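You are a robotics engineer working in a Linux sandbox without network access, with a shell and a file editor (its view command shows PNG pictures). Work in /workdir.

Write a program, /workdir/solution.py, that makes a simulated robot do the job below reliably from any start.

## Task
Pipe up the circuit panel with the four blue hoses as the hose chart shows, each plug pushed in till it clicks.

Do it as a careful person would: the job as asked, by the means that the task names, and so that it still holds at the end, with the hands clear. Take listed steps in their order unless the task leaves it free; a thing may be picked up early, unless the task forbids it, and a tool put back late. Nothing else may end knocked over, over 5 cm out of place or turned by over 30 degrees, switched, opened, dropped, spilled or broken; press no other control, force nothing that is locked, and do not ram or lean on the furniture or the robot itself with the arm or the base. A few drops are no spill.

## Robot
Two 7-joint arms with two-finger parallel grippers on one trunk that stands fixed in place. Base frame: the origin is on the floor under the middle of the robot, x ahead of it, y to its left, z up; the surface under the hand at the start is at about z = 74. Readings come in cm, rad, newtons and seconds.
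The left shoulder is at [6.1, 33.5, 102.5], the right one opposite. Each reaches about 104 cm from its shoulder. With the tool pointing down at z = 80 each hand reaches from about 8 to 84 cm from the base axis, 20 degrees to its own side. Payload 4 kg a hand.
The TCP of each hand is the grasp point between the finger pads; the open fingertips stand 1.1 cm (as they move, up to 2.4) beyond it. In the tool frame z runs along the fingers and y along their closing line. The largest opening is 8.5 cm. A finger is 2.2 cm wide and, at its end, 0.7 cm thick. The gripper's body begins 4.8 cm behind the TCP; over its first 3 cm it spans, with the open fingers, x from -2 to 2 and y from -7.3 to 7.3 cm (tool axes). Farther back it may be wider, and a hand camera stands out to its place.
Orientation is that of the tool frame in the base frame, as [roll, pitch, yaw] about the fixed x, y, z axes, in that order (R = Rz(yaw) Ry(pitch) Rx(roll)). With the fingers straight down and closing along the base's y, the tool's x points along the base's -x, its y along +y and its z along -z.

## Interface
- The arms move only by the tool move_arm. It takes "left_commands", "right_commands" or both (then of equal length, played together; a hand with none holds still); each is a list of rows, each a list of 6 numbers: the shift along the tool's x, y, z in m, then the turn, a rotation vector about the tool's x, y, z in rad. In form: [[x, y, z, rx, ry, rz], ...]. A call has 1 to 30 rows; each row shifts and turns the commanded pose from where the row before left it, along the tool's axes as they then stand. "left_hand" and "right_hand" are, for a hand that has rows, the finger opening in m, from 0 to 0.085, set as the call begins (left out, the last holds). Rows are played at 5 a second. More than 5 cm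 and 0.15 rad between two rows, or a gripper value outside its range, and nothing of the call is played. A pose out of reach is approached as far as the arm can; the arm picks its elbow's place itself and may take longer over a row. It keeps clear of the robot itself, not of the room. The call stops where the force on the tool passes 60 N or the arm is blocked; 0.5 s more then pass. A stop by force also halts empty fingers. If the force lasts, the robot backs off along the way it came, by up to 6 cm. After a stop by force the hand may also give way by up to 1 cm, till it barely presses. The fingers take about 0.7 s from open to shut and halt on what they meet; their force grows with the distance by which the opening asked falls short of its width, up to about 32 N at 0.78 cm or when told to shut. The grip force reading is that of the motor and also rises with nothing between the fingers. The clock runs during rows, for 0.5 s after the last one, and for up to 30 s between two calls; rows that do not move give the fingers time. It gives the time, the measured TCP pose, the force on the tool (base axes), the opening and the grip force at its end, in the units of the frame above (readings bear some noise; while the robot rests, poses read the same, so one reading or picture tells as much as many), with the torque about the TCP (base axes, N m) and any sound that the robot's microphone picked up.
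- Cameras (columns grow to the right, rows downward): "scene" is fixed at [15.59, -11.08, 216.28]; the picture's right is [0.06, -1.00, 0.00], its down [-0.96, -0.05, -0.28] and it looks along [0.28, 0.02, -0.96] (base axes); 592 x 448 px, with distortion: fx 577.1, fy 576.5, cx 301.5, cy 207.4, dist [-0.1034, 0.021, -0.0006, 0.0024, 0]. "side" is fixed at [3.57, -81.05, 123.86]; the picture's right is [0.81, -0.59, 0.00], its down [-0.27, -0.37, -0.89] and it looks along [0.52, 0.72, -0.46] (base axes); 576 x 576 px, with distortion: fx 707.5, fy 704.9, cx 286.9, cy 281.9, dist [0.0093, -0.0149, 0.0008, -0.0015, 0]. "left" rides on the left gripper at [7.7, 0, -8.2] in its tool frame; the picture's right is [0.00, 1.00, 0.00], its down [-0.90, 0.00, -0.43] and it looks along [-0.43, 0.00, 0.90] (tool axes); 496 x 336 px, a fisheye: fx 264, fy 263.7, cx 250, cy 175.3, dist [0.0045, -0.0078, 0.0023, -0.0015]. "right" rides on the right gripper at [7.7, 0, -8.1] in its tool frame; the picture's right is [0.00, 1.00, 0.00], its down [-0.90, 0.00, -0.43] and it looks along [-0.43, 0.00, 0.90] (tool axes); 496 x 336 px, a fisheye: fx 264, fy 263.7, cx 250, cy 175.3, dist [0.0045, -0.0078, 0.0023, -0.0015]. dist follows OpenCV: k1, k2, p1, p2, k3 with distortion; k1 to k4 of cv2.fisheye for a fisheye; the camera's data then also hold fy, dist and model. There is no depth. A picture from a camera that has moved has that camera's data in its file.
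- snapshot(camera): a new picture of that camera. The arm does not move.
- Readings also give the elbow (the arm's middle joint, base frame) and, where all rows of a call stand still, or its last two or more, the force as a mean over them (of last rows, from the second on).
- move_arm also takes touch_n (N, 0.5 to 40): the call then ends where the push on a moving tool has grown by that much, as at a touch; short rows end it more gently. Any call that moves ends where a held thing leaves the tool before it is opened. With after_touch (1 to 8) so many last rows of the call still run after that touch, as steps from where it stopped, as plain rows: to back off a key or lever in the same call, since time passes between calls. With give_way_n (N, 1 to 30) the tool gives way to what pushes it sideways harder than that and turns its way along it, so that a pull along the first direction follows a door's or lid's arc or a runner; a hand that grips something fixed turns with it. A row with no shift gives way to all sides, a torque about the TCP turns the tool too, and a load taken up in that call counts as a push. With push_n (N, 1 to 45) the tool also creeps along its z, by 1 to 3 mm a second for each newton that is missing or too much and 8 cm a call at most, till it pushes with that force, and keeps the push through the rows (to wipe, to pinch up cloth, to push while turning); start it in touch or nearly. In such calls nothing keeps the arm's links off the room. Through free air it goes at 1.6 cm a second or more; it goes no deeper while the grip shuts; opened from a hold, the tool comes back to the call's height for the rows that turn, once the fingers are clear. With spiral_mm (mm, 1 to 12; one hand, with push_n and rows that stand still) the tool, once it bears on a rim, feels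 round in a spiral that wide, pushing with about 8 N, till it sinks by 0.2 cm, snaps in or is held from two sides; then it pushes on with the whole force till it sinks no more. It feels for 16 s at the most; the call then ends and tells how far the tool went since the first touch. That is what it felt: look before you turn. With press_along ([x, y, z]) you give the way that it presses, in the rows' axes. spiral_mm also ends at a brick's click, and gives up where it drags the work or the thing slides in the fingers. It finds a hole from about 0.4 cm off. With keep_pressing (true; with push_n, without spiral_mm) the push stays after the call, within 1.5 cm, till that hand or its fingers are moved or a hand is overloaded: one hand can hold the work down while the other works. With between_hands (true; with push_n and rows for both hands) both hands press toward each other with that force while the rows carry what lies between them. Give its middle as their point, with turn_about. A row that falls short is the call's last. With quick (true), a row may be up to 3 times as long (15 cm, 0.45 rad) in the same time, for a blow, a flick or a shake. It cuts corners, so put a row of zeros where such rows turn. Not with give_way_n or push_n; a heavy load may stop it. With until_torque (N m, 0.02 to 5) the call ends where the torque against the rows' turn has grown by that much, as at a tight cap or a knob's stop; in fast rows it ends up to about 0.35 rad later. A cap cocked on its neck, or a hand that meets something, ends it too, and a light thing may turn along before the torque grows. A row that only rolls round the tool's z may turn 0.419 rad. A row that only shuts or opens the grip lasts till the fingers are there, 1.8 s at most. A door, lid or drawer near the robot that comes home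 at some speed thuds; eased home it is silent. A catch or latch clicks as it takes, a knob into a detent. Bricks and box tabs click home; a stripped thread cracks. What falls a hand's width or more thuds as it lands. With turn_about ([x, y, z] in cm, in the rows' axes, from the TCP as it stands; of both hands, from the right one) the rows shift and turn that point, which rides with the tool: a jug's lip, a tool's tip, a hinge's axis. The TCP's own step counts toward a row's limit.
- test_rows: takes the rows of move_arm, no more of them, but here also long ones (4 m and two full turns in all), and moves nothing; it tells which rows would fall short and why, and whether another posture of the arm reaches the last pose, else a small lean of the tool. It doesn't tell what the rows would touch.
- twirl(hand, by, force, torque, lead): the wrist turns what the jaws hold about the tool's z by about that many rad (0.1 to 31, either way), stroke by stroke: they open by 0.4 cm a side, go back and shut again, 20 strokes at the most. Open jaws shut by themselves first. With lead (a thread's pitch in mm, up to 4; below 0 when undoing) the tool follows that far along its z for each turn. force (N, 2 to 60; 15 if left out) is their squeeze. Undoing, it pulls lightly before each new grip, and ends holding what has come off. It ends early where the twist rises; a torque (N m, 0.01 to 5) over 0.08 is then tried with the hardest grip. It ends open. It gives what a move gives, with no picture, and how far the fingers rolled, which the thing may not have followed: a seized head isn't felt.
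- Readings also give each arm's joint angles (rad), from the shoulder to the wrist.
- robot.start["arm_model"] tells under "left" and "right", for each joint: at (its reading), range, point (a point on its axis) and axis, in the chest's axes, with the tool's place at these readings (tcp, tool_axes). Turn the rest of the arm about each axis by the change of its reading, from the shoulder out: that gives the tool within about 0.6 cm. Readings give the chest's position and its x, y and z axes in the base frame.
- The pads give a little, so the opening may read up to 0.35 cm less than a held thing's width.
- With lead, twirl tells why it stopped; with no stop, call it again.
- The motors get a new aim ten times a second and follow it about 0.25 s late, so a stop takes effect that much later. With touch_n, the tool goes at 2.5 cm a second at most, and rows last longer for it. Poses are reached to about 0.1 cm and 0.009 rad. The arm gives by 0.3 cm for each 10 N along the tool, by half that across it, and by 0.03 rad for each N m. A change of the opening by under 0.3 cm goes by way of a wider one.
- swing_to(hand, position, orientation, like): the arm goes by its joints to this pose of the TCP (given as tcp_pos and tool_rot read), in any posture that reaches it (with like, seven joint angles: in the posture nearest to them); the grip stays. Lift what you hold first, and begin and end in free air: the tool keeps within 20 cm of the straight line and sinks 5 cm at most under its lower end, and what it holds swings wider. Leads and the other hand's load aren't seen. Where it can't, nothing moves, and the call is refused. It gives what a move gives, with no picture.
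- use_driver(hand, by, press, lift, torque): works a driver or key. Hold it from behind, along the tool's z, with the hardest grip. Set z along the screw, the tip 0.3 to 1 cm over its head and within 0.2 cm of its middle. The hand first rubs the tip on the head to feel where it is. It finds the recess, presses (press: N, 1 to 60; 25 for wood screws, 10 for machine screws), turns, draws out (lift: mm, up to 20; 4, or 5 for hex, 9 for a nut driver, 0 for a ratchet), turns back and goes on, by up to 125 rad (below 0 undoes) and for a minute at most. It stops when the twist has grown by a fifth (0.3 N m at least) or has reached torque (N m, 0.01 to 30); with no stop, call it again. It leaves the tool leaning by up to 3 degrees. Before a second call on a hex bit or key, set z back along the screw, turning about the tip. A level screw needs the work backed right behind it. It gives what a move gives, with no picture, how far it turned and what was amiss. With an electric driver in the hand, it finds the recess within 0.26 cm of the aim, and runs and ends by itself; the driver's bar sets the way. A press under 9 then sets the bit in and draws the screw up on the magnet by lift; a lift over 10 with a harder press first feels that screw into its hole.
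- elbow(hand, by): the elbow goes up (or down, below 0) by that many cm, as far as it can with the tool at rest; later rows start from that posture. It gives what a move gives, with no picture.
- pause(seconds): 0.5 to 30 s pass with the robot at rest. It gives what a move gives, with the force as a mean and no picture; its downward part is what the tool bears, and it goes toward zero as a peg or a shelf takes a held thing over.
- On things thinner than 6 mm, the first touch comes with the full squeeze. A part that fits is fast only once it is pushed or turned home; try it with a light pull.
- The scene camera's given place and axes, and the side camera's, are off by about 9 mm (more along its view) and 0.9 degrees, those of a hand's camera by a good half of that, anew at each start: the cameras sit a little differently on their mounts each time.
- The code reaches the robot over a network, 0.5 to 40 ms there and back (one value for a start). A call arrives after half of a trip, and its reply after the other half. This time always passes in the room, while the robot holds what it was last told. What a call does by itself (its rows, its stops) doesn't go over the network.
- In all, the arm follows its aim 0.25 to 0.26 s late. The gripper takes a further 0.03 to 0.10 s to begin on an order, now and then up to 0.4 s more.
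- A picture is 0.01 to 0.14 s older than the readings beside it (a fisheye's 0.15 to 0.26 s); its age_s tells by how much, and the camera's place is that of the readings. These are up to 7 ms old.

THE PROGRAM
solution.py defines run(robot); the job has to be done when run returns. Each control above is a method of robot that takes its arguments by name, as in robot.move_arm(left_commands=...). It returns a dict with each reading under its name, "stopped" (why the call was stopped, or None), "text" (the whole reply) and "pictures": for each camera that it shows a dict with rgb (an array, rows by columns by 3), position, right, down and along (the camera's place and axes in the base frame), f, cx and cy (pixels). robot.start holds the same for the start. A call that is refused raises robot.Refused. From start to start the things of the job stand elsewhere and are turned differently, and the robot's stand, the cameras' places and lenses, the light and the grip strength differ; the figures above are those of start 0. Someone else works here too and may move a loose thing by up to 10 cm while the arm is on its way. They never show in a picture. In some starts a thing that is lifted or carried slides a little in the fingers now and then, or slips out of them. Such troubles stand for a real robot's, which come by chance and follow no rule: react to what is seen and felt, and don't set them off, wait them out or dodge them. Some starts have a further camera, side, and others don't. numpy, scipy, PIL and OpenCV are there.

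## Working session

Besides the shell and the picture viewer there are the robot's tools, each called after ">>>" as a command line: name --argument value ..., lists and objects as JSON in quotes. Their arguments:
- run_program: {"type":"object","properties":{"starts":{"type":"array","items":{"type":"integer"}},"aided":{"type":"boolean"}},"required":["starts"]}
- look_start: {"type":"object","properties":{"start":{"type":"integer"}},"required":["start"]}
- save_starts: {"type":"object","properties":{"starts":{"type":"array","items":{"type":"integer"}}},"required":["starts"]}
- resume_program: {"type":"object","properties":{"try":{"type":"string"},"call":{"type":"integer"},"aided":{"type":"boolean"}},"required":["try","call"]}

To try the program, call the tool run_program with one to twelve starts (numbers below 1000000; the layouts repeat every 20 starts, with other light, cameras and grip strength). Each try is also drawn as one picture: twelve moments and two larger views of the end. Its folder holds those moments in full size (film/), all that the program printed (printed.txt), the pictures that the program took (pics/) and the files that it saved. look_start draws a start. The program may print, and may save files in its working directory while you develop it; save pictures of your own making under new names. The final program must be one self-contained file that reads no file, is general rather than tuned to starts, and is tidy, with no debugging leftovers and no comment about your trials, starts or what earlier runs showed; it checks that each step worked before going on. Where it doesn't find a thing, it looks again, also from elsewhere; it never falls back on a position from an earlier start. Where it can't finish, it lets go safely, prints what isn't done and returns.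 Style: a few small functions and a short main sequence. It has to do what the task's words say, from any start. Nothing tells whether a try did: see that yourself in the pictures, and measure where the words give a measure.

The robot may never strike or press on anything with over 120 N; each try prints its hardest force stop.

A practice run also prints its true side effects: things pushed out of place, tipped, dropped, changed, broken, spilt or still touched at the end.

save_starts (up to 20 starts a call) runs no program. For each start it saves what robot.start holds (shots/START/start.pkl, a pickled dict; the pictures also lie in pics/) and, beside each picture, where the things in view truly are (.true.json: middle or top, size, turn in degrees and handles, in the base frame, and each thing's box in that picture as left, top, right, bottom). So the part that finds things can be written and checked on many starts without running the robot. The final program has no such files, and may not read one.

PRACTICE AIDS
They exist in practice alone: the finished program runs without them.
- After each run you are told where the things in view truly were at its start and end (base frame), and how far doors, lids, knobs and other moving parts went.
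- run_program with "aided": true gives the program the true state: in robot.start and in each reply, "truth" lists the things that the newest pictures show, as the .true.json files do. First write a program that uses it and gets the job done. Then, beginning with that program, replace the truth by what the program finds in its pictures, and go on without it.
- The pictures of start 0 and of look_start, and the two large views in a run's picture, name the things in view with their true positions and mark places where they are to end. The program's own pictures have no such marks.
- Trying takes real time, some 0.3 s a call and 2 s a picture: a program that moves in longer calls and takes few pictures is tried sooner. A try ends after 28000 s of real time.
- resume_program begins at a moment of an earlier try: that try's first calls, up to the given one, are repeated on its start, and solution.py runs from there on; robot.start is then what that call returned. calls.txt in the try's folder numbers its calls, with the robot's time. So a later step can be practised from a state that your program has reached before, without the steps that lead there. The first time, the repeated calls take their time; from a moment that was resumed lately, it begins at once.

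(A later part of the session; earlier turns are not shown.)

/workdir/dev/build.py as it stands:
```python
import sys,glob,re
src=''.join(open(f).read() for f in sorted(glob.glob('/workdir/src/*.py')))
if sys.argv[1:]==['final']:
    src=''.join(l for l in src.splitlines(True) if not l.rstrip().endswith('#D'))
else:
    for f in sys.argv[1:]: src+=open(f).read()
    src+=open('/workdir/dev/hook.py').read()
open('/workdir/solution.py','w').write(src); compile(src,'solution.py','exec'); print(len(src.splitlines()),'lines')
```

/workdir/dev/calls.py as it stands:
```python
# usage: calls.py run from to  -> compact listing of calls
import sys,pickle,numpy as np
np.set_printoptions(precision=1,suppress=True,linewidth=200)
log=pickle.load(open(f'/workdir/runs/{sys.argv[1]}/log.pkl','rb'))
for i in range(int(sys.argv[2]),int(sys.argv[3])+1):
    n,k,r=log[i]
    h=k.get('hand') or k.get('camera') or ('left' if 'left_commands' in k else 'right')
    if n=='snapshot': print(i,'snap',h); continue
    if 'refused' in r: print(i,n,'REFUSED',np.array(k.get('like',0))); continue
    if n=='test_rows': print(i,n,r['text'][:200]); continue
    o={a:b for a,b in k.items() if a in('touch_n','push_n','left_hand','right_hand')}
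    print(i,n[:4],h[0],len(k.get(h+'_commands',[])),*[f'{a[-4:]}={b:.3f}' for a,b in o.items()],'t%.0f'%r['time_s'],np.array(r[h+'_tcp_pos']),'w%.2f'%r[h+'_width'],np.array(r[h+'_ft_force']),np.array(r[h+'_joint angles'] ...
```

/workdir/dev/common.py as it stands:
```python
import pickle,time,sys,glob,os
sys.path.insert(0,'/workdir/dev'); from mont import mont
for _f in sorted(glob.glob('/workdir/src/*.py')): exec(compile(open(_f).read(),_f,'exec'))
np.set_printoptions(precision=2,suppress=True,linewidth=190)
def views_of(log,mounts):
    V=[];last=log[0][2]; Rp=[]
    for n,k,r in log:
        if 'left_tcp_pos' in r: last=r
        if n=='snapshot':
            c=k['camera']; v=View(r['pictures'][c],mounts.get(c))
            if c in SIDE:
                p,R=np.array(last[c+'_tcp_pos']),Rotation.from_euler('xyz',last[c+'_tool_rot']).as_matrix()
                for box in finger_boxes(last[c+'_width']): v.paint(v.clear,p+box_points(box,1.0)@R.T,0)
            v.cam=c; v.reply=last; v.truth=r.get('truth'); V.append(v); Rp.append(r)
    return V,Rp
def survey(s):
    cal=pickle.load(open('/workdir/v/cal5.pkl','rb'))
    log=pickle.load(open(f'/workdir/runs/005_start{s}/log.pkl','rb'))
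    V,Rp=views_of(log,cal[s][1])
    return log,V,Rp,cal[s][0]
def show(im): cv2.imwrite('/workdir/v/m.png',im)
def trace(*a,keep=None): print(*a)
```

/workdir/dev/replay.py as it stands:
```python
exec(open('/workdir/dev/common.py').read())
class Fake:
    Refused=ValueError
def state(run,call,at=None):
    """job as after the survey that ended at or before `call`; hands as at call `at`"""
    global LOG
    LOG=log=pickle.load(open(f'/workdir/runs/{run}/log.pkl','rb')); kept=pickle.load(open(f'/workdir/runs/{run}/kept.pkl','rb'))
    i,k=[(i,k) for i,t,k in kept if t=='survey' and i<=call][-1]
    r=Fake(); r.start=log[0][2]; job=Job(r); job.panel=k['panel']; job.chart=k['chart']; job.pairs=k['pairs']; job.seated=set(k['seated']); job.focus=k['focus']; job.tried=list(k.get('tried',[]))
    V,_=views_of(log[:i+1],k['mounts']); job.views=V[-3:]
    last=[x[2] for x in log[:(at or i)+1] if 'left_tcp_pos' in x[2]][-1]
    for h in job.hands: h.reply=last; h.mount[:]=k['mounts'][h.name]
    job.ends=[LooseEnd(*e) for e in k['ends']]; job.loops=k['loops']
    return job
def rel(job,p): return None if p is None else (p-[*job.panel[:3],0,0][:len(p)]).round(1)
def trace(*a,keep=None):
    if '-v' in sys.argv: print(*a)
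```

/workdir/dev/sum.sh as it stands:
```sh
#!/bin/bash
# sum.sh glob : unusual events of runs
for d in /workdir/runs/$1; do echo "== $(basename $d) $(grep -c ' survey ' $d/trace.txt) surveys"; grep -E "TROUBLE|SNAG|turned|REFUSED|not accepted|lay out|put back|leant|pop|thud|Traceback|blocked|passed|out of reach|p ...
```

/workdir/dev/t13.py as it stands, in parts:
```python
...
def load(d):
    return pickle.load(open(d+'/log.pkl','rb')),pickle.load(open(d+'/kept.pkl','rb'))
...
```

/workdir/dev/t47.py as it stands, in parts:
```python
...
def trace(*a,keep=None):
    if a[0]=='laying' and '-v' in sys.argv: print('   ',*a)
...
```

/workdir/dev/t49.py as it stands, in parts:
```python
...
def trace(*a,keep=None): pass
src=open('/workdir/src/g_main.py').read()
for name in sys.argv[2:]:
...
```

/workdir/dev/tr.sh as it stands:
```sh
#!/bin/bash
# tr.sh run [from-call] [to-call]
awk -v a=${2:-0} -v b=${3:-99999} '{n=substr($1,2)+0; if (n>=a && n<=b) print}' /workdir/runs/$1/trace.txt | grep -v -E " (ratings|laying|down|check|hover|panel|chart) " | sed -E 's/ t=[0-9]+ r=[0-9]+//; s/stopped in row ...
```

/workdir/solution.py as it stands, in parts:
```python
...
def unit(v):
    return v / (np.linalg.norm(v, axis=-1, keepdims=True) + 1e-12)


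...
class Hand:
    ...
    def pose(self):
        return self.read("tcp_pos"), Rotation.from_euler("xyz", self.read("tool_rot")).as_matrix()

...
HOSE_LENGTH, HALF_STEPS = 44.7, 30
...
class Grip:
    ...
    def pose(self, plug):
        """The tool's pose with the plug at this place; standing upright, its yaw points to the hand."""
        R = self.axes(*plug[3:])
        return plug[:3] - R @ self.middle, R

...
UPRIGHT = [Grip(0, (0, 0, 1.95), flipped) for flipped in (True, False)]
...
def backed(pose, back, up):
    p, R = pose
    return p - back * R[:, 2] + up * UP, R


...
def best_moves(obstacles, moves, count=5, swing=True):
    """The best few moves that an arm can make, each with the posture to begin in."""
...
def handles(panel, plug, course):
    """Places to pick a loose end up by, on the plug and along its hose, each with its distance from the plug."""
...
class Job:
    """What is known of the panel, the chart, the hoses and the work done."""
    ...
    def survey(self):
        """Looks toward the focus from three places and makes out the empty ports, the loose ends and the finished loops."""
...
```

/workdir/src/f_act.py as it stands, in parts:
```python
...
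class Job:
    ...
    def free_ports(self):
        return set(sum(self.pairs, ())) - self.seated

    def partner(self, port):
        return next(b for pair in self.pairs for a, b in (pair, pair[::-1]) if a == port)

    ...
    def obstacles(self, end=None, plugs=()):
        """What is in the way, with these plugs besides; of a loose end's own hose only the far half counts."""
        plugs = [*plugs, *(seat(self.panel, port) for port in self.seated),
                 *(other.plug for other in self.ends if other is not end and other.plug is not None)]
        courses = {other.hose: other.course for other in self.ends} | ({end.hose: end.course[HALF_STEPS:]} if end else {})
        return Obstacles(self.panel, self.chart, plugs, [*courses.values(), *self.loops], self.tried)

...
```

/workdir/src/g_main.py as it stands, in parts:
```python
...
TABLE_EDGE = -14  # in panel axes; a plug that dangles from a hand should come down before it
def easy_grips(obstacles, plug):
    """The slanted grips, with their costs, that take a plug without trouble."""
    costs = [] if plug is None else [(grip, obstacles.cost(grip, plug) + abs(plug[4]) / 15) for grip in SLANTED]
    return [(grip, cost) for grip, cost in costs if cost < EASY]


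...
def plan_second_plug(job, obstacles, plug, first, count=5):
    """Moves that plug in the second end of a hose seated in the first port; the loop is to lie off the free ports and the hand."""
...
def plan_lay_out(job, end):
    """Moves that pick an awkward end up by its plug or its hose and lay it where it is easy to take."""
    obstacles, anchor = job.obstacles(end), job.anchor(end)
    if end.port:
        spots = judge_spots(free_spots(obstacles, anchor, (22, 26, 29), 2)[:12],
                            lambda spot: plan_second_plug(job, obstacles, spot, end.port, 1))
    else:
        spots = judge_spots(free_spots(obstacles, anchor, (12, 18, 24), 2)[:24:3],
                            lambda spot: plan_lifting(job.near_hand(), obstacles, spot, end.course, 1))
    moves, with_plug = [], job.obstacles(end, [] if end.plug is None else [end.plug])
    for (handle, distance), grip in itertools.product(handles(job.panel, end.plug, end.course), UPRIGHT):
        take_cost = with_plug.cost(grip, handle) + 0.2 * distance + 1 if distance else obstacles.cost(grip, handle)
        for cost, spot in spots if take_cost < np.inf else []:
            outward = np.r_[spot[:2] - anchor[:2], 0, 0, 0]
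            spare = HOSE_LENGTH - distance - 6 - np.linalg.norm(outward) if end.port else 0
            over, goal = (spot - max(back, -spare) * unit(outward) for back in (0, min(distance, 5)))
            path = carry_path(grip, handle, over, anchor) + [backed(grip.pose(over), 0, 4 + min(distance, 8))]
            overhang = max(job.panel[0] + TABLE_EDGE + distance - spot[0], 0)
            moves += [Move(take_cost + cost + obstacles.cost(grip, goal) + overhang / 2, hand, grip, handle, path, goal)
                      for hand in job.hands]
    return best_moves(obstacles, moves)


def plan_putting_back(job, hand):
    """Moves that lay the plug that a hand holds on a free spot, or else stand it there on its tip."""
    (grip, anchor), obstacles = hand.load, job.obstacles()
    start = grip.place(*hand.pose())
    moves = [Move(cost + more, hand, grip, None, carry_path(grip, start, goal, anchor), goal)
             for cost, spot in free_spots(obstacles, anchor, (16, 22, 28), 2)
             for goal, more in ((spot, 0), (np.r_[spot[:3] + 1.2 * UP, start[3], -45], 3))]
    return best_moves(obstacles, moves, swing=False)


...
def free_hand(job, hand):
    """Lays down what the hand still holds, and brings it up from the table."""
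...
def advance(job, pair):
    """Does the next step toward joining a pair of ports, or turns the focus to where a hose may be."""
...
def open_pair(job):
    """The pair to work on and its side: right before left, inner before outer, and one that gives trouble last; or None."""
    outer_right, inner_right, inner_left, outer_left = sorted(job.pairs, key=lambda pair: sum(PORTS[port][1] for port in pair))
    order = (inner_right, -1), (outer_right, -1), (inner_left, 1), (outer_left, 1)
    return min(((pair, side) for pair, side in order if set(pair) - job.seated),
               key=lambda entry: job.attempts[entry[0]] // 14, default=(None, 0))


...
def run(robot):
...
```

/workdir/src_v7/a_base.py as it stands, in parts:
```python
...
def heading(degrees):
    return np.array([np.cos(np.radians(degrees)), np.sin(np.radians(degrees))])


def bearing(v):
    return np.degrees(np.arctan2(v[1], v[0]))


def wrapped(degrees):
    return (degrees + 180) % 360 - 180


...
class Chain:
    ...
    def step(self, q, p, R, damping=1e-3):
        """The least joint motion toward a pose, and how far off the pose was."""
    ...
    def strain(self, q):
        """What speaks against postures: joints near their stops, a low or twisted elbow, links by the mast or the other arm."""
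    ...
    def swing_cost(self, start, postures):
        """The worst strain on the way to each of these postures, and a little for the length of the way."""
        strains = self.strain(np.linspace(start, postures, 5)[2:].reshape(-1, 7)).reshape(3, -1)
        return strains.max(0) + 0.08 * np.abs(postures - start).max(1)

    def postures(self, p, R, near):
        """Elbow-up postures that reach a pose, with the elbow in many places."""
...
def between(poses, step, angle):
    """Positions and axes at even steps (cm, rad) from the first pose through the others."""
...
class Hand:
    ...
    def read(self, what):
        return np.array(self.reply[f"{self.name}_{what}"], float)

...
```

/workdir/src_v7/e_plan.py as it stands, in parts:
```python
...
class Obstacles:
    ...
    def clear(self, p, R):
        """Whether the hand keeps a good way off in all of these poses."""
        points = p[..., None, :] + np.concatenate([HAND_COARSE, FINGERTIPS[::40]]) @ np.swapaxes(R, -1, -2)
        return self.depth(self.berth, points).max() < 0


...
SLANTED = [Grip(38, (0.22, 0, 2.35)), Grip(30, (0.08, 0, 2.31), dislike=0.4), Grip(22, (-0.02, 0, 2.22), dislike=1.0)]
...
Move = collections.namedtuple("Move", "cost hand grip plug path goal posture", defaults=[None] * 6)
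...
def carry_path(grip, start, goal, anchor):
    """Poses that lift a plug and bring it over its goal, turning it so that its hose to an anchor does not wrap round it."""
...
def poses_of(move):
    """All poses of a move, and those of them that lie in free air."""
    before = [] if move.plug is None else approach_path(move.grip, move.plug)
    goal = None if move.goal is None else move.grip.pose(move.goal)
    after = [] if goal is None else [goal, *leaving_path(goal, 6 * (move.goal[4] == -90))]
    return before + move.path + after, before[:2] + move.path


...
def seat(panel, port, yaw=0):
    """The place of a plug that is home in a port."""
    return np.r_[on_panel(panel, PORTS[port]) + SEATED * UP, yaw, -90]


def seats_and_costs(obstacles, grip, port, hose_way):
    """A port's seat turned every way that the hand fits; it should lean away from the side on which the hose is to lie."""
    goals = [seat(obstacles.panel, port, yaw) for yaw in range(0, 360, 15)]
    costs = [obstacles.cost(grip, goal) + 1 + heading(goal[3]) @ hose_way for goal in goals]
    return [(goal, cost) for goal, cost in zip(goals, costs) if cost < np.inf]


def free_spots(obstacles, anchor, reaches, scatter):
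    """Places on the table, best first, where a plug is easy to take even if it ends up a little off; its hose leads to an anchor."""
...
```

```bash
cd /workdir; ls runs/029_start62; W=140 dev/sum.sh 'runs/029_*' 2>&1 | head -120
```

```text
calls.txt
film
film.png
kept.pkl
log.pkl
pics
printed.txt
solution.py
trace.txt
grep: /workdir/runs/runs/029_*/trace.txt: No such file or directory
== 029_*  surveys
grep: /workdir/runs/runs/029_*/trace.txt: No such file or directory
```

```bash
cd /workdir; cat dev/sum.sh; python dev/t53.py 'runs/029_*' 2>&1 | tail -30
```

```text
#!/bin/bash
# sum.sh glob : unusual events of runs
for d in /workdir/runs/$1; do echo "== $(basename $d) $(grep -c ' survey ' $d/trace.txt) surveys"; grep -E "TROUBLE|SNAG|turned|REFUSED|not accepted|lay out|put back|leant|pop|thud|Traceback|blocked|passed|out of reach|pushed.*\[\]" $d/trace.txt | sed -E 's/ t=[0-9]+ r=[0-9]+//; s/stopped in row [0-9]+ \([a-z ]+\)://; s/; the commanded.*//; s/\.0*([] ])/\1/g; s/ +/ /g' | cut -c1-${W:-130}; done
```

```bash
cd /workdir; W=140 dev/sum.sh '029_*' 2>&1 | head -120; python dev/t53.py '029_*' 2>&1 | tail -30
```

```text
== 029_start114 21 surveys
#63 lay out right 2.66 [ 10.24 -41.69 0.65 317.91 0 ] [ 0.84 -38.98 0.65 272 0 ] True
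#82 lay out right 2.62 [ 1.39 -39.37 0.65 313.44 0 ] [ 4.44 -38.6 0.65 280 0 ] True
#101 lay out right 2.52 [ 5.01 -38.99 0.65 321.77 0 ] [ 7.96 -37.73 0.65 288 0 ] True
#120 lay out right 2.68 [ 8.59 -38.15 0.65 329.06 0 ] [ 4.96 -41.56 0.65 280 0 ] True
#139 lay out right 2.75 [ 5.78 -42.43 0.65 312.5 0 ] [ 12.64 -39.06 0.65 296 0 ] True
#158 lay out right 2.81 [ 12.91 -39.25 0.65 328.55 0 ] [ 11.33 -36.37 0.65 296 0 ] True
#177 lay out right 2.79 [ 11.53 -36.5 0.65 338.46 0 ] [ 8.89 -40.58 0.65 288 0 ] True
#196 lay out right 3.01 [ 9.56 -40.65 0.65 321.89 0 ] [ 0.84 -38.98 0.65 232 0 ] True
#215 lay out right 2.88 [ 3.18 -41.39 0.65 302.91 0 ] [ 4.44 -38.6 0.65 240 0 ] True
#234 lay out right 3.01 [ 5.34 -40.36 0.65 304.92 0 ] [ 7.96 -37.73 0.65 248 0 ] True
#344 swing_to REFUSED it found no way there; nothing moved
#344 not accepted left [-1.87 0.71 -2.51 1.42 0.21 1.81 0.48]
#345 swing_to REFUSED it found no way there; nothing moved
#345 not accepted left [-1.94 0.73 -2.7 1.5 0.29 1.76 0.14]
#369 lay out right 6.9 [ -4.66 20.81 1.8 135.43 0 ] [ -5.9 23.65 0.65 104 0 ] False
#389 lay out right 2.2 [-4.07 26.02 0.65 29.05 0 ] [ -9.74 24.11 0.65 112 0 ] True
== 029_start119 14 surveys
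#41 swing_to REFUSED it found no way there; nothing moved
#51 pushed [ 0.25 0.16 -0.5 ] [] 4.3
#55 TROUBLE the plug has turned too far in the fingers
#56 put back [ -1.24 -47.5 1.85 209.75 -45 ]
#212 lay out left 5.26 [ 15.01 25.99 0.55 115.1 0 ] [ 8.79 24.25 0.65 136 0 ] False
#230 lay out left 2.84 [ 4.85 28.68 0.65 116.28 0 ] [ 8.26 29.22 0.65 136 0 ] True
#249 lay out left 4.42 [ 8.08 29.09 0.65 114.71 0 ] [ -3.52 28.48 0.65 160 0 ] True
#331 > move_arm the held thing left the tool
#331 TROUBLE the plug was lost or caught on the way
== 029_start36 9 surveys
#21 swing_to REFUSED it found no way there; nothing moved
#155 swing_to REFUSED it found no way there; nothing moved
== 029_start62 9 surveys
#141 swing_to REFUSED it found no way there; nothing moved
#155 swing_to REFUSED it found no way there; nothing moved
#155 not accepted left [-2.13 0.71 -2.29 1.42 0.02 1.77 0.88]
#156 swing_to REFUSED it found no way there; nothing moved
#156 not accepted left [-2.52 0.65 -2.43 1.52 -0.08 1.69 0.83]
#157 swing_to REFUSED it found no way there; nothing moved
#157 not accepted left [-2.33 0.57 -2.18 1.41 -0.15 1.8 1.12]
== 029_start63 10 surveys
#63 lay out right 4.11 [ 5.63 -36.34 0.55 -42.75 0 ] [-8.77 2.04 0.65 80 0 ] False
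#175 swing_to REFUSED it found no way there; nothing moved
== 029_start64 10 surveys
#176 lay out left 3.73 [13.62 32.7 0.55 93.15 0 ] [ 8.46 27.5 0.65 136 0 ] False
== 029_start65 9 surveys
#47 turned -15
#53 SNAG reach
#54 SNAG reach
#55 SNAG reach
#56 SNAG reach
#157 swing_to REFUSED it found no way there; nothing moved
#167 pushed [ 0.1 0.03 -0.54] [] 6.5
#178 pushed [ 0.12 0 -0.42] [] 5.5
== 029_start66 9 surveys
== 029_start75 9 surveys
#188 pushed [0.04 0.28 0.38] [] 3.6
== 029_start78 10 surveys
#141 swing_to REFUSED it found no way there; nothing moved
#177 lay out left 4.25 [13.31 29.31 0.59 79.88 0 ] [ 11.73 24.7 0.65 128 0 ] False
#212 SNAG [ 0 -6 -8] [-0.63 -0.39 -0.67] [ 0.53 12.72 16.16] [-1.6 -1 -1.7]
== 029_start80 9 surveys
== 029_start88 9 surveys
#97 swing_to REFUSED it found no way there; nothing moved
#97 not accepted right [-1.52 0.65 -1.79 1.09 0.05 1.87 1.12]
29_start114 grip 35..43 dz -0.3 -0.1 -0.4 0.2 -0.2 0.1 0.0 0.0
29_start119 grip 15..20 dz -0.5! -0.6 -0.4 -1.0 -0.9 -1.0 -0.9 -0.9 -0.7
029_start36 grip 22..27 dz -0.6 -0.3 -0.9 0.1 -0.8 -0.3 -0.8 -0.5
029_start62 grip 24..28 dz -0.7 -0.3 -0.6 -0.3 -0.6 -0.5 -0.9 -0.3
029_start63 grip 28..36 dz -0.1 -0.3 -0.3 -0.3 -0.2 -0.3 -0.2 -0.0
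029_start64 grip 28..34 dz -0.3 0.0 -0.6 -0.4 -0.3 0.1 0.0 0.1
029_start65 grip 18..23 dz -0.2 -0.1 -0.4 -0.1 -0.5! -0.4! -0.6 -0.4 -0.8 -0.5
029_start66 grip 25..32 dz -0.5 -0.1 -0.5 -0.2 -0.7 -0.3 -0.6 -0.1
029_start75 grip 28..35 dz -0.2 -0.1 -0.3 -0.2 -0.3 0.4! 0.1 -0.3 0.0
029_start78 grip 18..23 dz -0.5 -1.1 -0.9 -0.4 -0.8 -0.2 -0.9 -0.4
029_start80 grip 18..23 dz -0.9 -0.1 -0.1 -0.7 -0.6 -0.1 -0.7 -0.1
029_start88 grip 16..21 dz -1.0 -0.3 -0.4 -0.7 -0.9 -0.3 -0.7 -0.3
```

```bash
cd /workdir; cat dev/t47.py; W=170 dev/tr.sh 029_start114 36 70
```

```text
exec(open('/workdir/dev/replay.py').read())
def trace(*a,keep=None):
    if a[0]=='laying' and '-v' in sys.argv: print('   ',*a)
for a in [x for x in sys.argv[1:] if ':' in x]:
    run,call=a.split(':'); run=run.replace('/','_start'); job=state(run,int(call)); t=time.time()
    ends=[e for e in job.ends if e.port]
    if ends:
        e=ends[0]; m=plan_second_plug(job,job.obstacles(e),e.plug,e.port)
        print(a,'second',rel(job,e.plug),[(x.hand.name,round(float(x.cost),1),x.grip.slant,int(x.goal[3])) for x in m[:2]])
        if not m:
            m=plan_lay_out(job,e); print('   lay out',[(x.hand.name,round(float(x.cost),1),rel(job,x.plug)[:2].tolist(),rel(job,x.goal)[[0,1,3]].tolist()) for x in m[:3]],round(time.time()-t))
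    else:
        ends=[e for e in job.ends if abs(e.plug[1]-job.focus[1])<32]
        m=best_of(plan_lifting(job.near_hand(),job.obstacles(e),e.plug,e.course) for e in ends)
        lift=m[0]; end=end_of(lift,ends); job.ends=[o for o in job.ends if o.hose!=end.hose]
        order=sorted(job.pairs,key=lambda pair:sum(PORTS[p][1] for p in pair)); pair=next(order[k] for k in (1,0,2,3) if not job.seated&set(order[k]))
        h=lift.hand; q=lift.posture[None]
        for p,R in zip(*between(poses_of(lift)[0],4,0.2)):
            for _ in range(2): q,_e=h.chain.step(q,p,R)
        h.reply=dict(h.reply); h.reply[h.name+'_joint angles']=q[0]
        o=plan_laying(job,h,lift.grip,pair)
        print(a,'lift',round(float(lift.cost),1),rel(job,lift.plug),[(p,round(float(x.cost),1),rel(job,s)[[0,1,3]].tolist(),int(x.goal[3])) for x,p,s in o[:2]],round(time.time()-t))
#38 width 1.25 2.3
#39 width 1.25 34.7
#42 lay IN [ 9.51 -42.48 0.65 288. 0. ] 2.76 120.0 top 120 [ 0.47 0.07 0.46 1.1 0.3 1.77 -0.96]
#46 held 0.03 0.78 0.79 1.25
#49 pushed [ 0. 0.09 -0.33] ['heard: snap'] 4.8
#61 survey right 1 [-4,-43,142,0]0 [10,-42,318,0]IN [-6,-47,142,0]0 [-10,11,225,33]3
#63 lay out right 2.66 [ 10.24 -41.69 0.65 317.91 0. ] [ 0.84 -38.98 0.65 272. 0. ] True
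#68 width 1.21 0.3
#69 width 1.21 39.0
```

```bash
cd /workdir; W=170 dev/tr.sh 029_start114 230 275; W=200 dev/tr.sh 029_start65 40 62; cat dev/snaps.py | head -30
```

```text
#232 survey right 1 [5,-40,305,0]IN [-3,-43,142,0]1 [-6,-47,142,0]1 [-10,12,170,0]3
#234 lay out right 3.01 [ 5.34 -40.36 0.65 304.92 0. ] [ 7.96 -37.73 0.65 248. 0. ] True
#239 width 1.23 1.5
#240 width 1.23 38.8
#251 survey right 1 [-4,-43,143,0]0 [9,-39,310,0]IN [-6,-47,143,0]0 [-10,13,171,0]3
#253 second right 4.62 285.0 38 [-0.93 1. -1.89 1.91 1.17 1.74 1.21]
#258 width 1.2 0.5
#259 width 1.2 38.6
#262 held -0.13 -0.17 0.87 1.2
#265 pushed [ 0.15 -0.18 -0.08] ['heard: snap'] 4.1
#42 lay B [ 12.3 -30.17 0.65 296. 0. ] 3.12 150.0 top 150 [ 0.47 0.05 0.06 1.12 0.31 1.73 -0.85]
#46 held 0.08 4.72 0.74 1.22
#47 turned -15
#49 pushed [ 0.01 0.08 -0.18] ['heard: snap'] 3.9
#53 SNAG reach
#54 SNAG reach
#55 SNAG reach
#56 SNAG reach
# usage: snaps.py cols scale run:call run:call ...   (first snapshot at or after call)
import sys,pickle,cv2,numpy as np
cols=int(sys.argv[1]); sc=float(sys.argv[2]); ims=[]; cache={}
for a in sys.argv[3:]:
    d,cs=a.split(':')
    if d not in cache: cache={d:pickle.load(open(f'/workdir/runs/{d}/log.pkl','rb'))}
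    log=cache[d]
    for c in cs.split(','):
        j=next(j for j in range(int(c),len(log)) if log[j][0]=='snapshot')
        im=np.ascontiguousarray(log[j][2]['pictures'][log[j][1]['camera']]['rgb'][...,::-1])
        im=cv2.resize(im,(int(496*sc),int(336*sc)),interpolation=cv2.INTER_CUBIC if sc>1 else cv2.INTER_AREA); cv2.putText(im,f'{d[-7:]}:{j}',(4,14),0,0.45,(0,0,255),1); ims.append(im)
while len(ims)%cols: ims.append(np.zeros_like(ims[0]))
cv2.imwrite('/workdir/v/m.png',np.vstack([np.hstack(ims[i:i+cols]) for i in range(0,len(ims),cols)]))
```

```bash
cd /workdir; python dev/snaps.py 2 1.3 029_start114:57,61,99,232; python dev/calls.py 029_start65 49 60 | cut -c1-260; cat dev/replay.py
```

```text
49 move r 2 sh_n=20.000 t134 [35.7 -0.3 82.5] w1.22 [-0.5  0.   0.4]  d from two sides; the commanded pose is now the measured one ['heard: snap']
50 move r 1 hand=0.024 t135 [35.7 -0.3 82.5] w2.47 [-0.3 -0.5 -0.1]   
51 move r 5 ch_n=6.000 t136 [34.4  1.2 83.9] w2.47 [ 0.1  0.9 -0.4]   
52 move r 30 ch_n=3.000 t143 [31.2  4.2 91. ] w2.47 [-1.3 -0.8 -0.4]   
53 move r 30 ch_n=3.000 t148 [30.3  5.  96.2] w2.47 [-0.8  0.4 -0.3]   
54 move r 30 ch_n=3.000 t149 [30.3  5.  96.2] w2.47 [-0.1  0.3 -0.5]   
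55 move r 30 ch_n=3.000 t150 [30.3  5.  96.2] w2.47 [0.2 0.3 0.3]   
56 move r 30 ch_n=3.000 t151 [30.3  5.  96.2] w2.47 [-0.7  0.3 -0.8]   
57 move r 13 t151 [30.3  5.  96.2] w2.47 [-0.3 -0.1  0.8]   
58 move r 1 hand=0.085 t152 [30.3  5.  96.2] w8.52 [-0.7  0.4  0.1]   
59 swin r 0 t157 [ 31.9  -7.1 104.6] w8.52 [-0.6 -0.6  0.3]   
60 snap right
exec(open('/workdir/dev/common.py').read())
class Fake:
    Refused=ValueError
def state(run,call,at=None):
    """job as after the survey that ended at or before `call`; hands as at call `at`"""
    global LOG
    LOG=log=pickle.load(open(f'/workdir/runs/{run}/log.pkl','rb')); kept=pickle.load(open(f'/workdir/runs/{run}/kept.pkl','rb'))
    i,k=[(i,k) for i,t,k in kept if t=='survey' and i<=call][-1]
    r=Fake(); r.start=log[0][2]; job=Job(r); job.panel=k['panel']; job.chart=k['chart']; job.pairs=k['pairs']; job.seated=set(k['seated']); job.focus=k['focus']; job.tried=list(k.get('tried',[]))
    V,_=views_of(log[:i+1],k['mounts']); job.views=V[-3:]
    last=[x[2] for x in log[:(at or i)+1] if 'left_tcp_pos' in x[2]][-1]
    for h in job.hands: h.reply=last; h.mount[:]=k['mounts'][h.name]
    job.ends=[LooseEnd(*e) for e in k['ends']]; job.loops=k['loops']
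    return job
def rel(job,p): return None if p is None else (p-[*job.panel[:3],0,0][:len(p)]).round(1)
def trace(*a,keep=None):
    if '-v' in sys.argv: print(*a)
```

View /workdir/v/m.png

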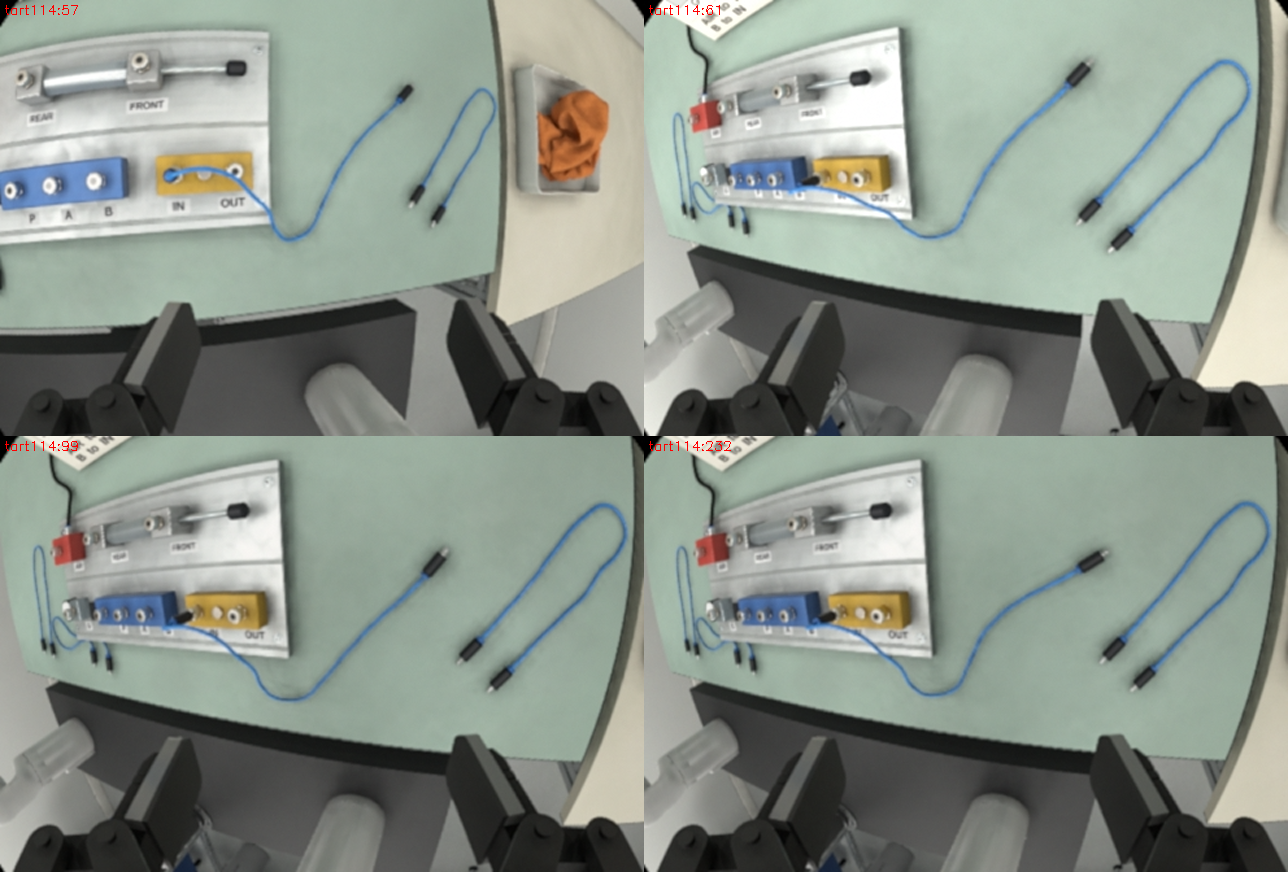

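```bash
cd /workdir; cat dev/common.py | head -20; cat > dev/t60.py <<'E'
exec(open('/workdir/dev/replay.py').read())
a=sys.argv[1]; run,call=a.split(':'); run=run.replace('/','_start'); job=state(run,int(call))
e=[e for e in job.ends if e.port][0]; ob=job.obstacles(e); plug=e.plug
print('panel',job.panel,'plug',plug,'port',e.port,'->',job.partner(e.port), 'easy',[(g.slant,round(c,1)) for g,c in easy_grips(ob,plug)])
anchor,second=seat(job.panel,e.port),job.partner(e.port)
span=(anchor-seat(job.panel,second))[:2]; across=heading(bearing(span)+90)
away=across*np.sign(sum(across@(anchor-seat(job.panel,p))[:2] for p in job.free_ports()-{e.port,second}))
for grip in SLANTED:
  for goal,cost in seats_and_costs(ob,grip,second,away+span/10):
    out=[]
    for hand in job.hands:
        m=Move(0,hand,grip,plug,carry_path(grip,plug,goal,anchor),goal); poses,free=poses_of(m)
        if not ob.clear(*between(free,4,0.25)): out.append('obst'); continue
        now=hand.read('joint angles'); q=hand.chain.postures(*poses[0],now)
        if not len(q): out.append('nopost'); continue
        c=hand.chain.swing_cost(now,q); first=np.where(np.isfinite(c),-1,0); why=['swing']*len(q)
        P,R=between(poses,6,0.25)
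        for k,(p,r) in enumerate(zip(P,R)):
            for _ in range(2): q,err=hand.chain.step(q,p,r)
            s=hand.chain.strain(q); bad=~((err<0.05)&np.isfinite(s))
            for i in np.where(bad&(first<0))[0]:
                first[i]=k; mg=np.minimum(q[i]-hand.chain.range[:,0],hand.chain.range[:,1]-q[i])
                why[i]='err' if err[i]>=0.05 else f'j{mg.argmin()}' if mg.min()<=0.08 else 'elbowstretch' if q[i,3]<0.33 else 'room/low'
        out.append('OK' if (first<0).any() else f'{first.max()}/{len(P)}:{why[first.argmax()]}')
    print(grip.slant,int(goal[3]),round(cost,1),out)
print(job.hands[1].chain.range)
E
python dev/t60.py 029/114:63
```

```text
import pickle,time,sys,glob,os
sys.path.insert(0,'/workdir/dev'); from mont import mont
for _f in sorted(glob.glob('/workdir/src/*.py')): exec(compile(open(_f).read(),_f,'exec'))
np.set_printoptions(precision=2,suppress=True,linewidth=190)
def views_of(log,mounts):
    V=[];last=log[0][2]; Rp=[]
    for n,k,r in log:
        if 'left_tcp_pos' in r: last=r
        if n=='snapshot':
            c=k['camera']; v=View(r['pictures'][c],mounts.get(c))
            if c in SIDE:
                p,R=np.array(last[c+'_tcp_pos']),Rotation.from_euler('xyz',last[c+'_tool_rot']).as_matrix()
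                for box in finger_boxes(last[c+'_width']): v.paint(v.clear,p+box_points(box,1.0)@R.T,0)
            v.cam=c; v.reply=last; v.truth=r.get('truth'); V.append(v); Rp.append(r)
    return V,Rp
def survey(s):
    cal=pickle.load(open('/workdir/v/cal5.pkl','rb'))
    log=pickle.load(open(f'/workdir/runs/005_start{s}/log.pkl','rb'))
    V,Rp=views_of(log,cal[s][1])
    return log,V,Rp,cal[s][0]
panel [37.07 -1.75 73.99 -0.31] plug [ 47.31 -43.44  74.64 317.91   0.  ] port IN -> B easy [(38, np.float64(0.0)), (30, np.float64(0.4)), (22, np.float64(1.0))]
38 0 -0.0 ['nopost', '3/28:err']
38 15 -0.2 ['nopost', '3/28:err']
38 30 -0.3 ['nopost', '3/28:err']
38 45 -0.3 ['nopost', '3/28:err']
38 60 -0.2 ['nopost', '3/28:err']
38 75 -0.0 ['nopost', '3/32:err']
38 90 0.2 ['nopost', '3/32:err']
38 105 0.5 ['nopost', '3/32:err']
38 120 0.8 ['nopost', '3/32:err']
38 135 1.1 ['nopost', '3/32:err']
38 150 1.9 ['nopost', '3/32:err']
38 165 2.6 ['nopost', '3/37:err']
38 180 2.8 ['nopost', '3/37:err']
38 195 3.0 ['nopost', '3/37:err']
38 210 3.5 ['nopost', '3/37:err']
38 240 3.4 ['nopost', '3/42:err']
38 255 2.8 ['nopost', '3/42:err']
38 270 2.4 ['nopost', '3/28:err']
38 285 2.3 ['nopost', '3/28:err']
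38 300 2.4 ['nopost', '3/28:err']
38 330 1.7 ['nopost', '3/28:err']
38 345 0.2 ['nopost', '3/28:err']
30 0 1.0 ['nopost', '18/28:j5']
30 15 0.8 ['nopost', '17/28:j5']
30 30 0.3 ['nopost', '15/28:j5']
30 45 0.3 ['nopost', '15/28:j5']
30 60 0.3 ['nopost', '14/28:j5']
30 75 0.5 ['nopost', '16/32:j5']
30 90 0.7 ['nopost', '16/32:j5']
30 105 1.0 ['nopost', '15/32:j5']
30 120 1.3 ['nopost', '15/32:j5']
30 330 2.1 ['nopost', '24/28:j5']
30 345 0.8 ['nopost', '22/28:j5']
22 60 1.1 ['nopost', '15/28:j5']
22 75 1.2 ['nopost', '18/32:j5']
22 90 1.4 ['nopost', '21/32:j5']
22 105 1.7 ['nopost', '21/32:room/low']
[[-3.05  3.05]
 [-2.2   2.2 ]
 [-3.05  3.05]
 [ 0.03  2.53]
 [-3.05  3.05]
 [-2.04  2.04]
 [-3.05  3.05]]
```

```bash
cd /workdir; cat dev/t54.py; python dev/t54.py 2>&1 | tail -80
```

```text
exec(open('/workdir/dev/common.py').read())
import re,glob
def nums(s): return [float(x) for x in re.findall(r'-?\d+\.?\d*',s)]
rows=[]
for d in sorted(glob.glob('/workdir/runs/0[12]*')):
    try: L=open(d+'/trace.txt').read().splitlines()
    except: continue
    for i,l in enumerate(L):
        m=re.search(r'#(\d+).* lay out (\w+) ([\d.]+) \[(.*?)\] \[(.*?)\] True',l)
        if not m: continue
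        rest=L[i+1:]; j=next((j for j,x in enumerate(rest) if ' survey ' in x),None)
        if j is None or any('TROUBLE' in x for x in rest[:j]): continue
        f=re.findall(r'\[([-\d, ]+)\]([A-Z]+)',rest[j])
        if not f or len(nums(f[0][0]))<4: continue
        got,port=nums(f[0][0]),f[0][1]; goal=nums(m[5]); was=nums(m[4]); a=np.array(PORTS[port][:2])
        rad=bearing(np.array(goal[:2])-a)
        nxt=next((x.split()[3] for x in rest[j+1:] if re.search(' (second|lay out|TROUBLE|survey|lift) ',x)),'')
        rows.append((round(np.linalg.norm(goal[:2]-a)),round(wrapped(was[3]-bearing(np.array(was[:2])-a))),round(wrapped(goal[3]-rad)),round(wrapped(got[2]-rad)),port,nxt,d[-11:]))
for r in sorted(rows): print(*r)
15 -69 38 36 OUT survey 011_start59
18 62 19 -5 OUT second 011_start59
26 -92 0 -66 IN lay 011_start31
26 -78 0 143 IN lay 011_start31
26 -70 0 -33 A second 29_start114
26 -68 0 -78 IN lay 011_start31
26 -38 -40 -35 REAR second 019_start74
26 -20 0 -12 IN second 027_start77
26 -19 40 -4 REAR lay 011_start28
26 -8 40 14 REAR lay 012_start41
26 -4 40 -9 REAR lay 011_start28
26 1 0 2 AIR second 012_start51
26 13 40 19 REAR lay 29_start119
26 20 0 10 IN second 011_start37
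26 24 -40 22 IN second 29_start114
26 27 -40 25 IN lay 29_start114
26 28 0 41 IN lay 29_start114
26 32 0 42 IN lay 29_start114
26 33 -40 31 IN lay 29_start114
26 40 0 42 IN lay 29_start114
26 41 0 41 IN lay 29_start114
26 46 0 0 IN second 027_start67
26 48 0 -1 IN second 012_start47
26 49 0 23 B second 027_start68
26 59 0 48 IN lay 027_start67
26 62 0 50 IN lay 012_start47
26 63 -40 73 B lay 027_start68
26 65 0 16 IN second 011_start27
26 65 0 77 IN lay 011_start27
26 67 0 74 IN second 011_start27
26 70 0 67 IN lay 011_start27
26 78 40 71 B lay 027_start68
26 108 -40 -43 B lay 011_start59
27 -4 0 21 OUT lay 010_start38
27 24 0 12 AIR second 010_start23
27 26 0 18 AIR second 010_start25
29 -50 40 -35 REAR lay 011_start28
29 -35 40 6 REAR lay 011_start28
29 -35 40 14 REAR second 011_start29
29 -34 40 -36 REAR lay 011_start28
29 -21 40 -20 REAR lay 011_start28
29 -15 -40 -39 REAR lay 011_start28
29 -8 40 -13 REAR lay 011_start28
29 -6 40 -3 REAR TROUBLE 011_start28
29 -2 40 -5 REAR lay 011_start28
29 -2 40 -2 REAR lay 011_start28
29 -1 40 -2 REAR lay 011_start28
29 1 0 66 IN lay 011_start27
29 13 -40 -38 REAR second 012_start41
29 14 0 1 IN second 011_start28
29 18 40 8 REAR second 29_start119
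29 31 -40 -39 B second 027_start71
29 31 0 33 IN lay 29_start114
29 40 0 33 IN lay 29_start114
29 42 0 34 IN lay 29_start114
29 52 -40 66 B lay 027_start68
29 71 0 52 B lay 027_start68
29 72 -40 52 B lay 027_start68
29 109 -40 81 B lay 027_start68
31 49 0 73 FRONT lay 010_start39
31 72 0 62 FRONT second 010_start39
40 50 3 46 B survey 011_start59
```

```bash
cd /workdir; cat > dev/t61.py <<'E'
exec(open('/workdir/dev/replay.py').read())
for a in sys.argv[1:]:
    run,call=a.split(':'); run=run.replace('/','_start'); job=state(run,int(call))
    e=[e for e in job.ends if e.port][0]; ob=job.obstacles(e); plug=e.plug; anchor=job.anchor(e)
    skew=wrapped(plug[3]-bearing(plug[:2]-anchor[:2])); print(a,e.port,rel(job,plug),'skew',round(skew)); t=time.time()
    spots=free_spots(ob,anchor,(22,26,29),2); print(len(spots),'spots',round(time.time()-t,1))
    f=lambda s: min([m.cost for m in plan_second_plug(job,ob,s,e.port,1)]+[10])
    for k,(c,s) in enumerate(spots[:36]):
        way=bearing(s[:2]-anchor[:2]); s2=np.r_[s[:3],way+skew,0]
        print('  ',k,round(c,1),rel(job,s)[[0,1]],round(way),round(wrapped(s[3]-way)),'|',round(f(s),1),round(f(s2),1))
    print(round(time.time()-t))
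E
python dev/t61.py 029/114:63; W=150 dev/sum.sh 027_start68 | grep "lay out"
```

```text
029/114:63 IN [ 10.2 -41.7   0.7 317.9   0. ] skew 28
27 spots 0.8
   0 0.1 [  0.8 -39. ] -88 0 | 2.4 10
   1 0.1 [  8.  -37.7] -72 0 | 2.5 10
   2 0.2 [  5.  -41.6] -80 0 | 2.4 10
   3 0.2 [-10.9 -39.9] -112 0 | 10 10
   4 0.2 [ 12.6 -39.1] -64 0 | 2.5 10
   5 0.2 [ -6.4 -38.2] -104 0 | 10 10
   6 0.4 [ -9.8 -37.1] -112 -40 | 10 10
   7 0.4 [  4.4 -38.6] -80 40 | 10 10
   8 0.4 [ 11.3 -36.4] -64 40 | 10 10
   9 0.4 [  4.4 -38.6] -80 -40 | 2.4 10
   10 0.6 [  0.9 -42. ] -88 -40 | 2.4 10
   11 0.6 [  8.9 -40.6] -72 -40 | 2.4 10
   12 0.6 [  8.9 -40.6] -72 40 | 10 10
   13 0.6 [ -2.4 -34.9] -96 -40 | 10 10
   14 0.7 [ -2.4 -34.9] -96 40 | 10 10
   15 0.8 [ 12.2 -31.2] -56 40 | 10 10
   16 0.9 [  6.7 -33.9] -72 40 | 10 10
   17 1.0 [ 11.3 -36.4] -64 -40 | 3.6 10
   18 1.0 [ 14.5 -34.6] -56 0 | 2.5 10
   19 1.3 [-11.1 -32.1] -120 -40 | 10 10
   20 1.4 [ 14.6 -29.3] -48 -40 | 3.6 10
   21 1.6 [ -8.3 -33.4] -112 40 | 10 10
   22 2.0 [  3.7 -34.7] -80 0 | 4.9 10
   23 2.6 [-11.1   6.1] 120 0 | 1.9 10
   24 2.6 [  0.9 -42. ] -88 40 | 10 10
   25 2.8 [ -7.1 -41.1] -104 40 | 10 10
   26 4.9 [-10.9  13.9] 112 0 | 10 10
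102
#100 lay out left 1.64 [ -9.22 -21.69 0.65 -10 0 ] [ -3.01 -33.84 0.65 224 0 ] True
#121 lay out left 1.43 [ -1.32 -31.38 0.65 344.87 0 ] [ -2.7 -30.86 0.65 304 0 ] True
#142 lay out left 1.78 [ -2.85 -30.97 0.65 334.91 0 ] [-10.85 -31.89 0.65 248 0 ] True
#163 lay out left 2.04 [-10.8 -31.76 0.65 299.94 0 ] [ -7 -33.14 0.65 216 0 ] True
#184 lay out left 2.56 [ -5.53 -31.74 0.65 321.72 0 ] [ -2.7 -30.86 0.65 224 0 ] True
#205 lay out left 2.69 [ -2.08 -29.23 0.65 337.03 0 ] [ 1.03 -33.98 0.65 232 0 ] True
#225 lay out right 2.87 [ 2 -32.83 0.65 323.56 0 ] [ 11.42 -28.37 0.65 296 0 ] True
#410 lay out left 8.48 [ 3.44 34.5 0.55 4.64 0 ] [ -0.63 41.76 0.65 128 0 ] False
#428 lay out left 8.14 [ 13.2 36.99 0.65 342.92 0 ] [ 3.84 26.09 0.65 288 0 ] True
#443 lay out left 6.36 [16.03 33.62 0.65 68.36 0 ] [ 7.97 32.44 0.65 112 0 ] True
```

```bash
cd /workdir; cat dev/x_shed76.py; W=170 dev/tr.sh 027_start68 85 102; sed -n 60,66p runs/029_start114/calls.txt
```

```text
def run(robot):
    hand = Hand(robot, "right")
    panel = np.array([42.1, -1.8, 74.1, 0.])
    hand.load = SLANTED[0], seat(panel, "B")
    go = hand.go
    def go2(*a, **k):
        r = go(*a, **k); robot.snapshot(camera="side")
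        print(r, hand.pose()[0].round(1), hand.read("ft_force"), hand.heard)
        return r
    hand.go = go2
    withdraw(hand, Obstacles(panel, np.array([69.8, -10.6, -7]), [seat(panel, "B"), seat(panel, "IN")], [], []))
#86 pushed [ 0.1 -0.28 -2.01] [] 8.9
#88 TROUBLE the plug was lost or caught on the way
#97 survey right 1 [-9,-22,-10,0]B [-8,-37,176,0]1 [-8,-42,176,0]1 [-1,30,194,0]3 [0,25,195,0]3 [4,36,196,0]5 [2,41,193,0]5
#100 lay out left 1.64 [ -9.22 -21.69 0.65 -10. 0. ] [ -3.01 -33.84 0.65 224. 0. ] True
60 175.0 s swing_to
61 175.0 s snapshot
62 204.5 s swing_to
63 204.5 s test_rows
64 205.9 s move_arm
65 205.9 s snapshot
66 209.9 s move_arm
```

```bash
cd /workdir; cp -r src src_v8; python - <<'E'
p='src/g_main.py'; s=open(p).read()
old=s[s.index("    moves, with_plug = [], job.obstacles(end"):s.index("def plan_putting_back")]
new='''    moves, with_plug = [], job.obstacles(end, [] if end.plug is None else [end.plug])
    for (handle, distance), grip in itertools.product(handles(job.panel, end.plug, end.course), UPRIGHT):
        take_cost = with_plug.cost(grip, handle) + 0.2 * distance + 1 if distance else obstacles.cost(grip, handle)
        for cost, spot in spots if take_cost < np.inf else []:
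            outward = np.r_[spot[:2] - anchor[:2], 0, 0, 0]
            spare = HOSE_LENGTH - distance - 6 - np.linalg.norm(outward) if end.port else 0
            over, goal = (spot - max(back, -spare) * unit(outward) for back in (0, min(distance, 5)))
            if not distance:  # a plug is drawn forward as it comes down, so that its hose lines up behind it
                over = spot - np.r_[9 * heading(spot[3]), 0, 0, 0]
            path = carry_path(grip, handle, over, anchor) + [backed(grip.pose(over), 0, 4 + min(distance, 8))]
            overhang = max(job.panel[0] + TABLE_EDGE + distance - spot[0], 0)
            moves += [Move(take_cost + cost + obstacles.cost(grip, goal) + overhang / 2, hand, grip, handle, path, goal)
                      for hand in job.hands]
    return best_moves(obstacles, moves)


'''
s=s.replace(old,new); open(p,'w').write(s)
E
cat > dev/mkx.py <<'E'
# mkx.py RUN CALL STEPS : solution.py that restores the job as at that survey and goes on for some steps
import sys,os
run,call,steps=sys.argv[1:4]
open('/workdir/dev/x_tmp.py','w').write(f'''

def run(robot):
    import pickle
    kept=pickle.load(open('/workdir/runs/{run}/kept.pkl','rb'))
    i,k=[(i,k) for i,t,k in kept if t=='survey' and i<={call}][-1]
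    job=Job(robot); job.panel=k['panel']; job.chart=k['chart']; job.pairs=k['pairs']; job.seated=set(k['seated']); job.focus=k['focus']; job.tried=list(k['tried'])
    for h in job.hands: h.mount[:]=k['mounts'][h.name]
    pair=open_pair(job)[0]
    for _ in range({steps}):
        try:
            job.survey()
            if open_pair(job)[0]!=pair: break
            ends=[e for e in job.ends if e.port in pair]
            if ends and (m:=plan_second_plug(job, job.obstacles(ends[0]), ends[0].plug, ends[0].port)):
                trace('FEASIBLE',m[0].cost,m[0].hand.name); break
            job.attempts[pair]+=1
            advance(job,pair)
        except (Trouble, robot.Refused) as t:
            trace('TROUBLE',t)
            for hand in job.hands: free_hand(job,hand)
    print(open('trace.txt').read())
''')
os.system('python /workdir/dev/build.py /workdir/dev/x_tmp.py')
E
python dev/mkx.py 029_start114 61 5; python dev/t47.py 029/114:63 027/68:100 027/68:142
```

```text
1389 lines
029/114:63 second [ 10.2 -41.7   0.7 317.9   0. ] []
   lay out [('right', 2.7, [10.2, -41.7], [0.8, -39.0, 272.0]), ('right', 2.7, [10.2, -41.7], [0.8, -39.0, 272.0]), ('right', 2.7, [10.2, -41.7], [0.8, -39.0, 272.0])] 26
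027/68:100 second [ -9.2 -21.7   0.7 -10.    0. ] []
   lay out [('left', 1.6, [-9.2, -21.7], [-3.0, -33.8, 224.0]), ('left', 1.7, [-9.2, -21.7], [-2.7, -30.9, 304.0]), ('left', 1.7, [-9.2, -21.7], [-3.0, -33.8, 224.0])] 10
027/68:142 second [ -2.9 -31.    0.7 334.9   0. ] []
   lay out [('left', 1.8, [-2.9, -31.0], [-10.8, -31.9, 248.0]), ('left', 1.8, [-2.9, -31.0], [-10.8, -31.9, 248.0]), ('left', 1.8, [-2.9, -31.0], [-10.8, -31.9, 248.0])] 10
```

>>> resume_program --try "029_start114" --call 61

```text
start 114: the program ran to its end; ended at 284 s after 26 calls; force stops 0; side effects: none; picture: runs/030_start114/film.png
truly, at the start (base frame, cm): air hose middle [40.8, 33.5, 74.3]; hose plug middle [28.3, 37.8, 74.6], turned -99.0 degrees; hose plug middle [27.6, 33.1, 74.6], turned -99.0 degrees; air hose middle [31.0, 21.8, 74.3]; hose plug middle [27.3, 15.6, 74.6], turned -101.0 degrees; hose plug middle [26.3, 10.9, 74.6], turned -101.0 degrees; air hose middle [37.9, -28.4, 74.3]; hose plug middle [24.4, -28.8, 74.6], turned -68.0 degrees; hose plug middle [26.2, -33.3, 74.6], turned -68.0 degrees; air hose middle [42.1, -54.6, 74.3]; hose plug middle [33.3, -44.8, 74.6], turned -127.0 degrees; hose plug middle [30.4, -48.7, 74.6], turned -127.0 degrees; hose chart middle [72.7, -7.5, 87.3], turned -84.0 degrees
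truly, at the end (base frame, cm): air hose middle [40.8, 33.5, 74.3]; hose plug middle [28.3, 37.8, 74.6], turned -99.0 degrees; hose plug middle [27.6, 33.1, 74.6], turned -99.0 degrees; air hose middle [31.0, 21.8, 74.3]; hose plug middle [27.3, 15.6, 74.6], turned -101.0 degrees; hose plug middle [26.3, 10.9, 74.6], turned -101.0 degrees; air hose middle [32.7, -25.1, 77.1]; hose plug middle [38.4, -41.1, 74.6], turned 8.0 degrees; hose plug middle [37.1, -14.7, 80.5], turned -148.0 degrees; air hose middle [42.1, -54.6, 74.3]; hose plug middle [33.3, -44.8, 74.6], turned -127.0 degrees; hose plug middle [30.4, -48.7, 74.6], turned -127.0 degrees
#7 t=197 r=277 ratings {(0, 1): -0.08, (0, 2): 0.32, (0, 3): -0.12, (1, 2): -0.1, (1, 3): 0.4, (2, 3): -0.12}
#7 t=197 r=277 survey right 1 [-3, -43, 143, 0]0 [10, -42, 318, 0]IN [-6, -47, 142, 0]0
#9 t=231 r=328 lay out right 2.65 [ 10.2  -41.68   0.65 317.9    0.  ] [  0.84 -38.98   0.65 272.     0.  ] True
#11 t=232 r=332 check [ 0.02  0.01  0.   -0.07  0.  ] 1.18
#13 t=238 r=337 down [ 0.27  0.03 -0.06] [ 0.5 -0.1 -0.4]
#14 t=239 r=339 width 1.2 0.7
#15 t=240 r=341 width 1.2 38.7
#26 t=284 r=439 ratings {(0, 1): -0.1, (0, 2): 0.29, (0, 4): -0.07, (1, 2): -0.11, (1, 4): 0.36, (2, 4): -0.09}
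#26 t=284 r=439 survey right 1 [-3, -43, 142, 0]0 [1, -39, 278, 0]IN [-6, -47, 142, 0]0 [-10, 12, 169, 0]3
#26 t=284 r=441 FEASIBLE 3.8 right

sim 284 real 441 cpu 36
```

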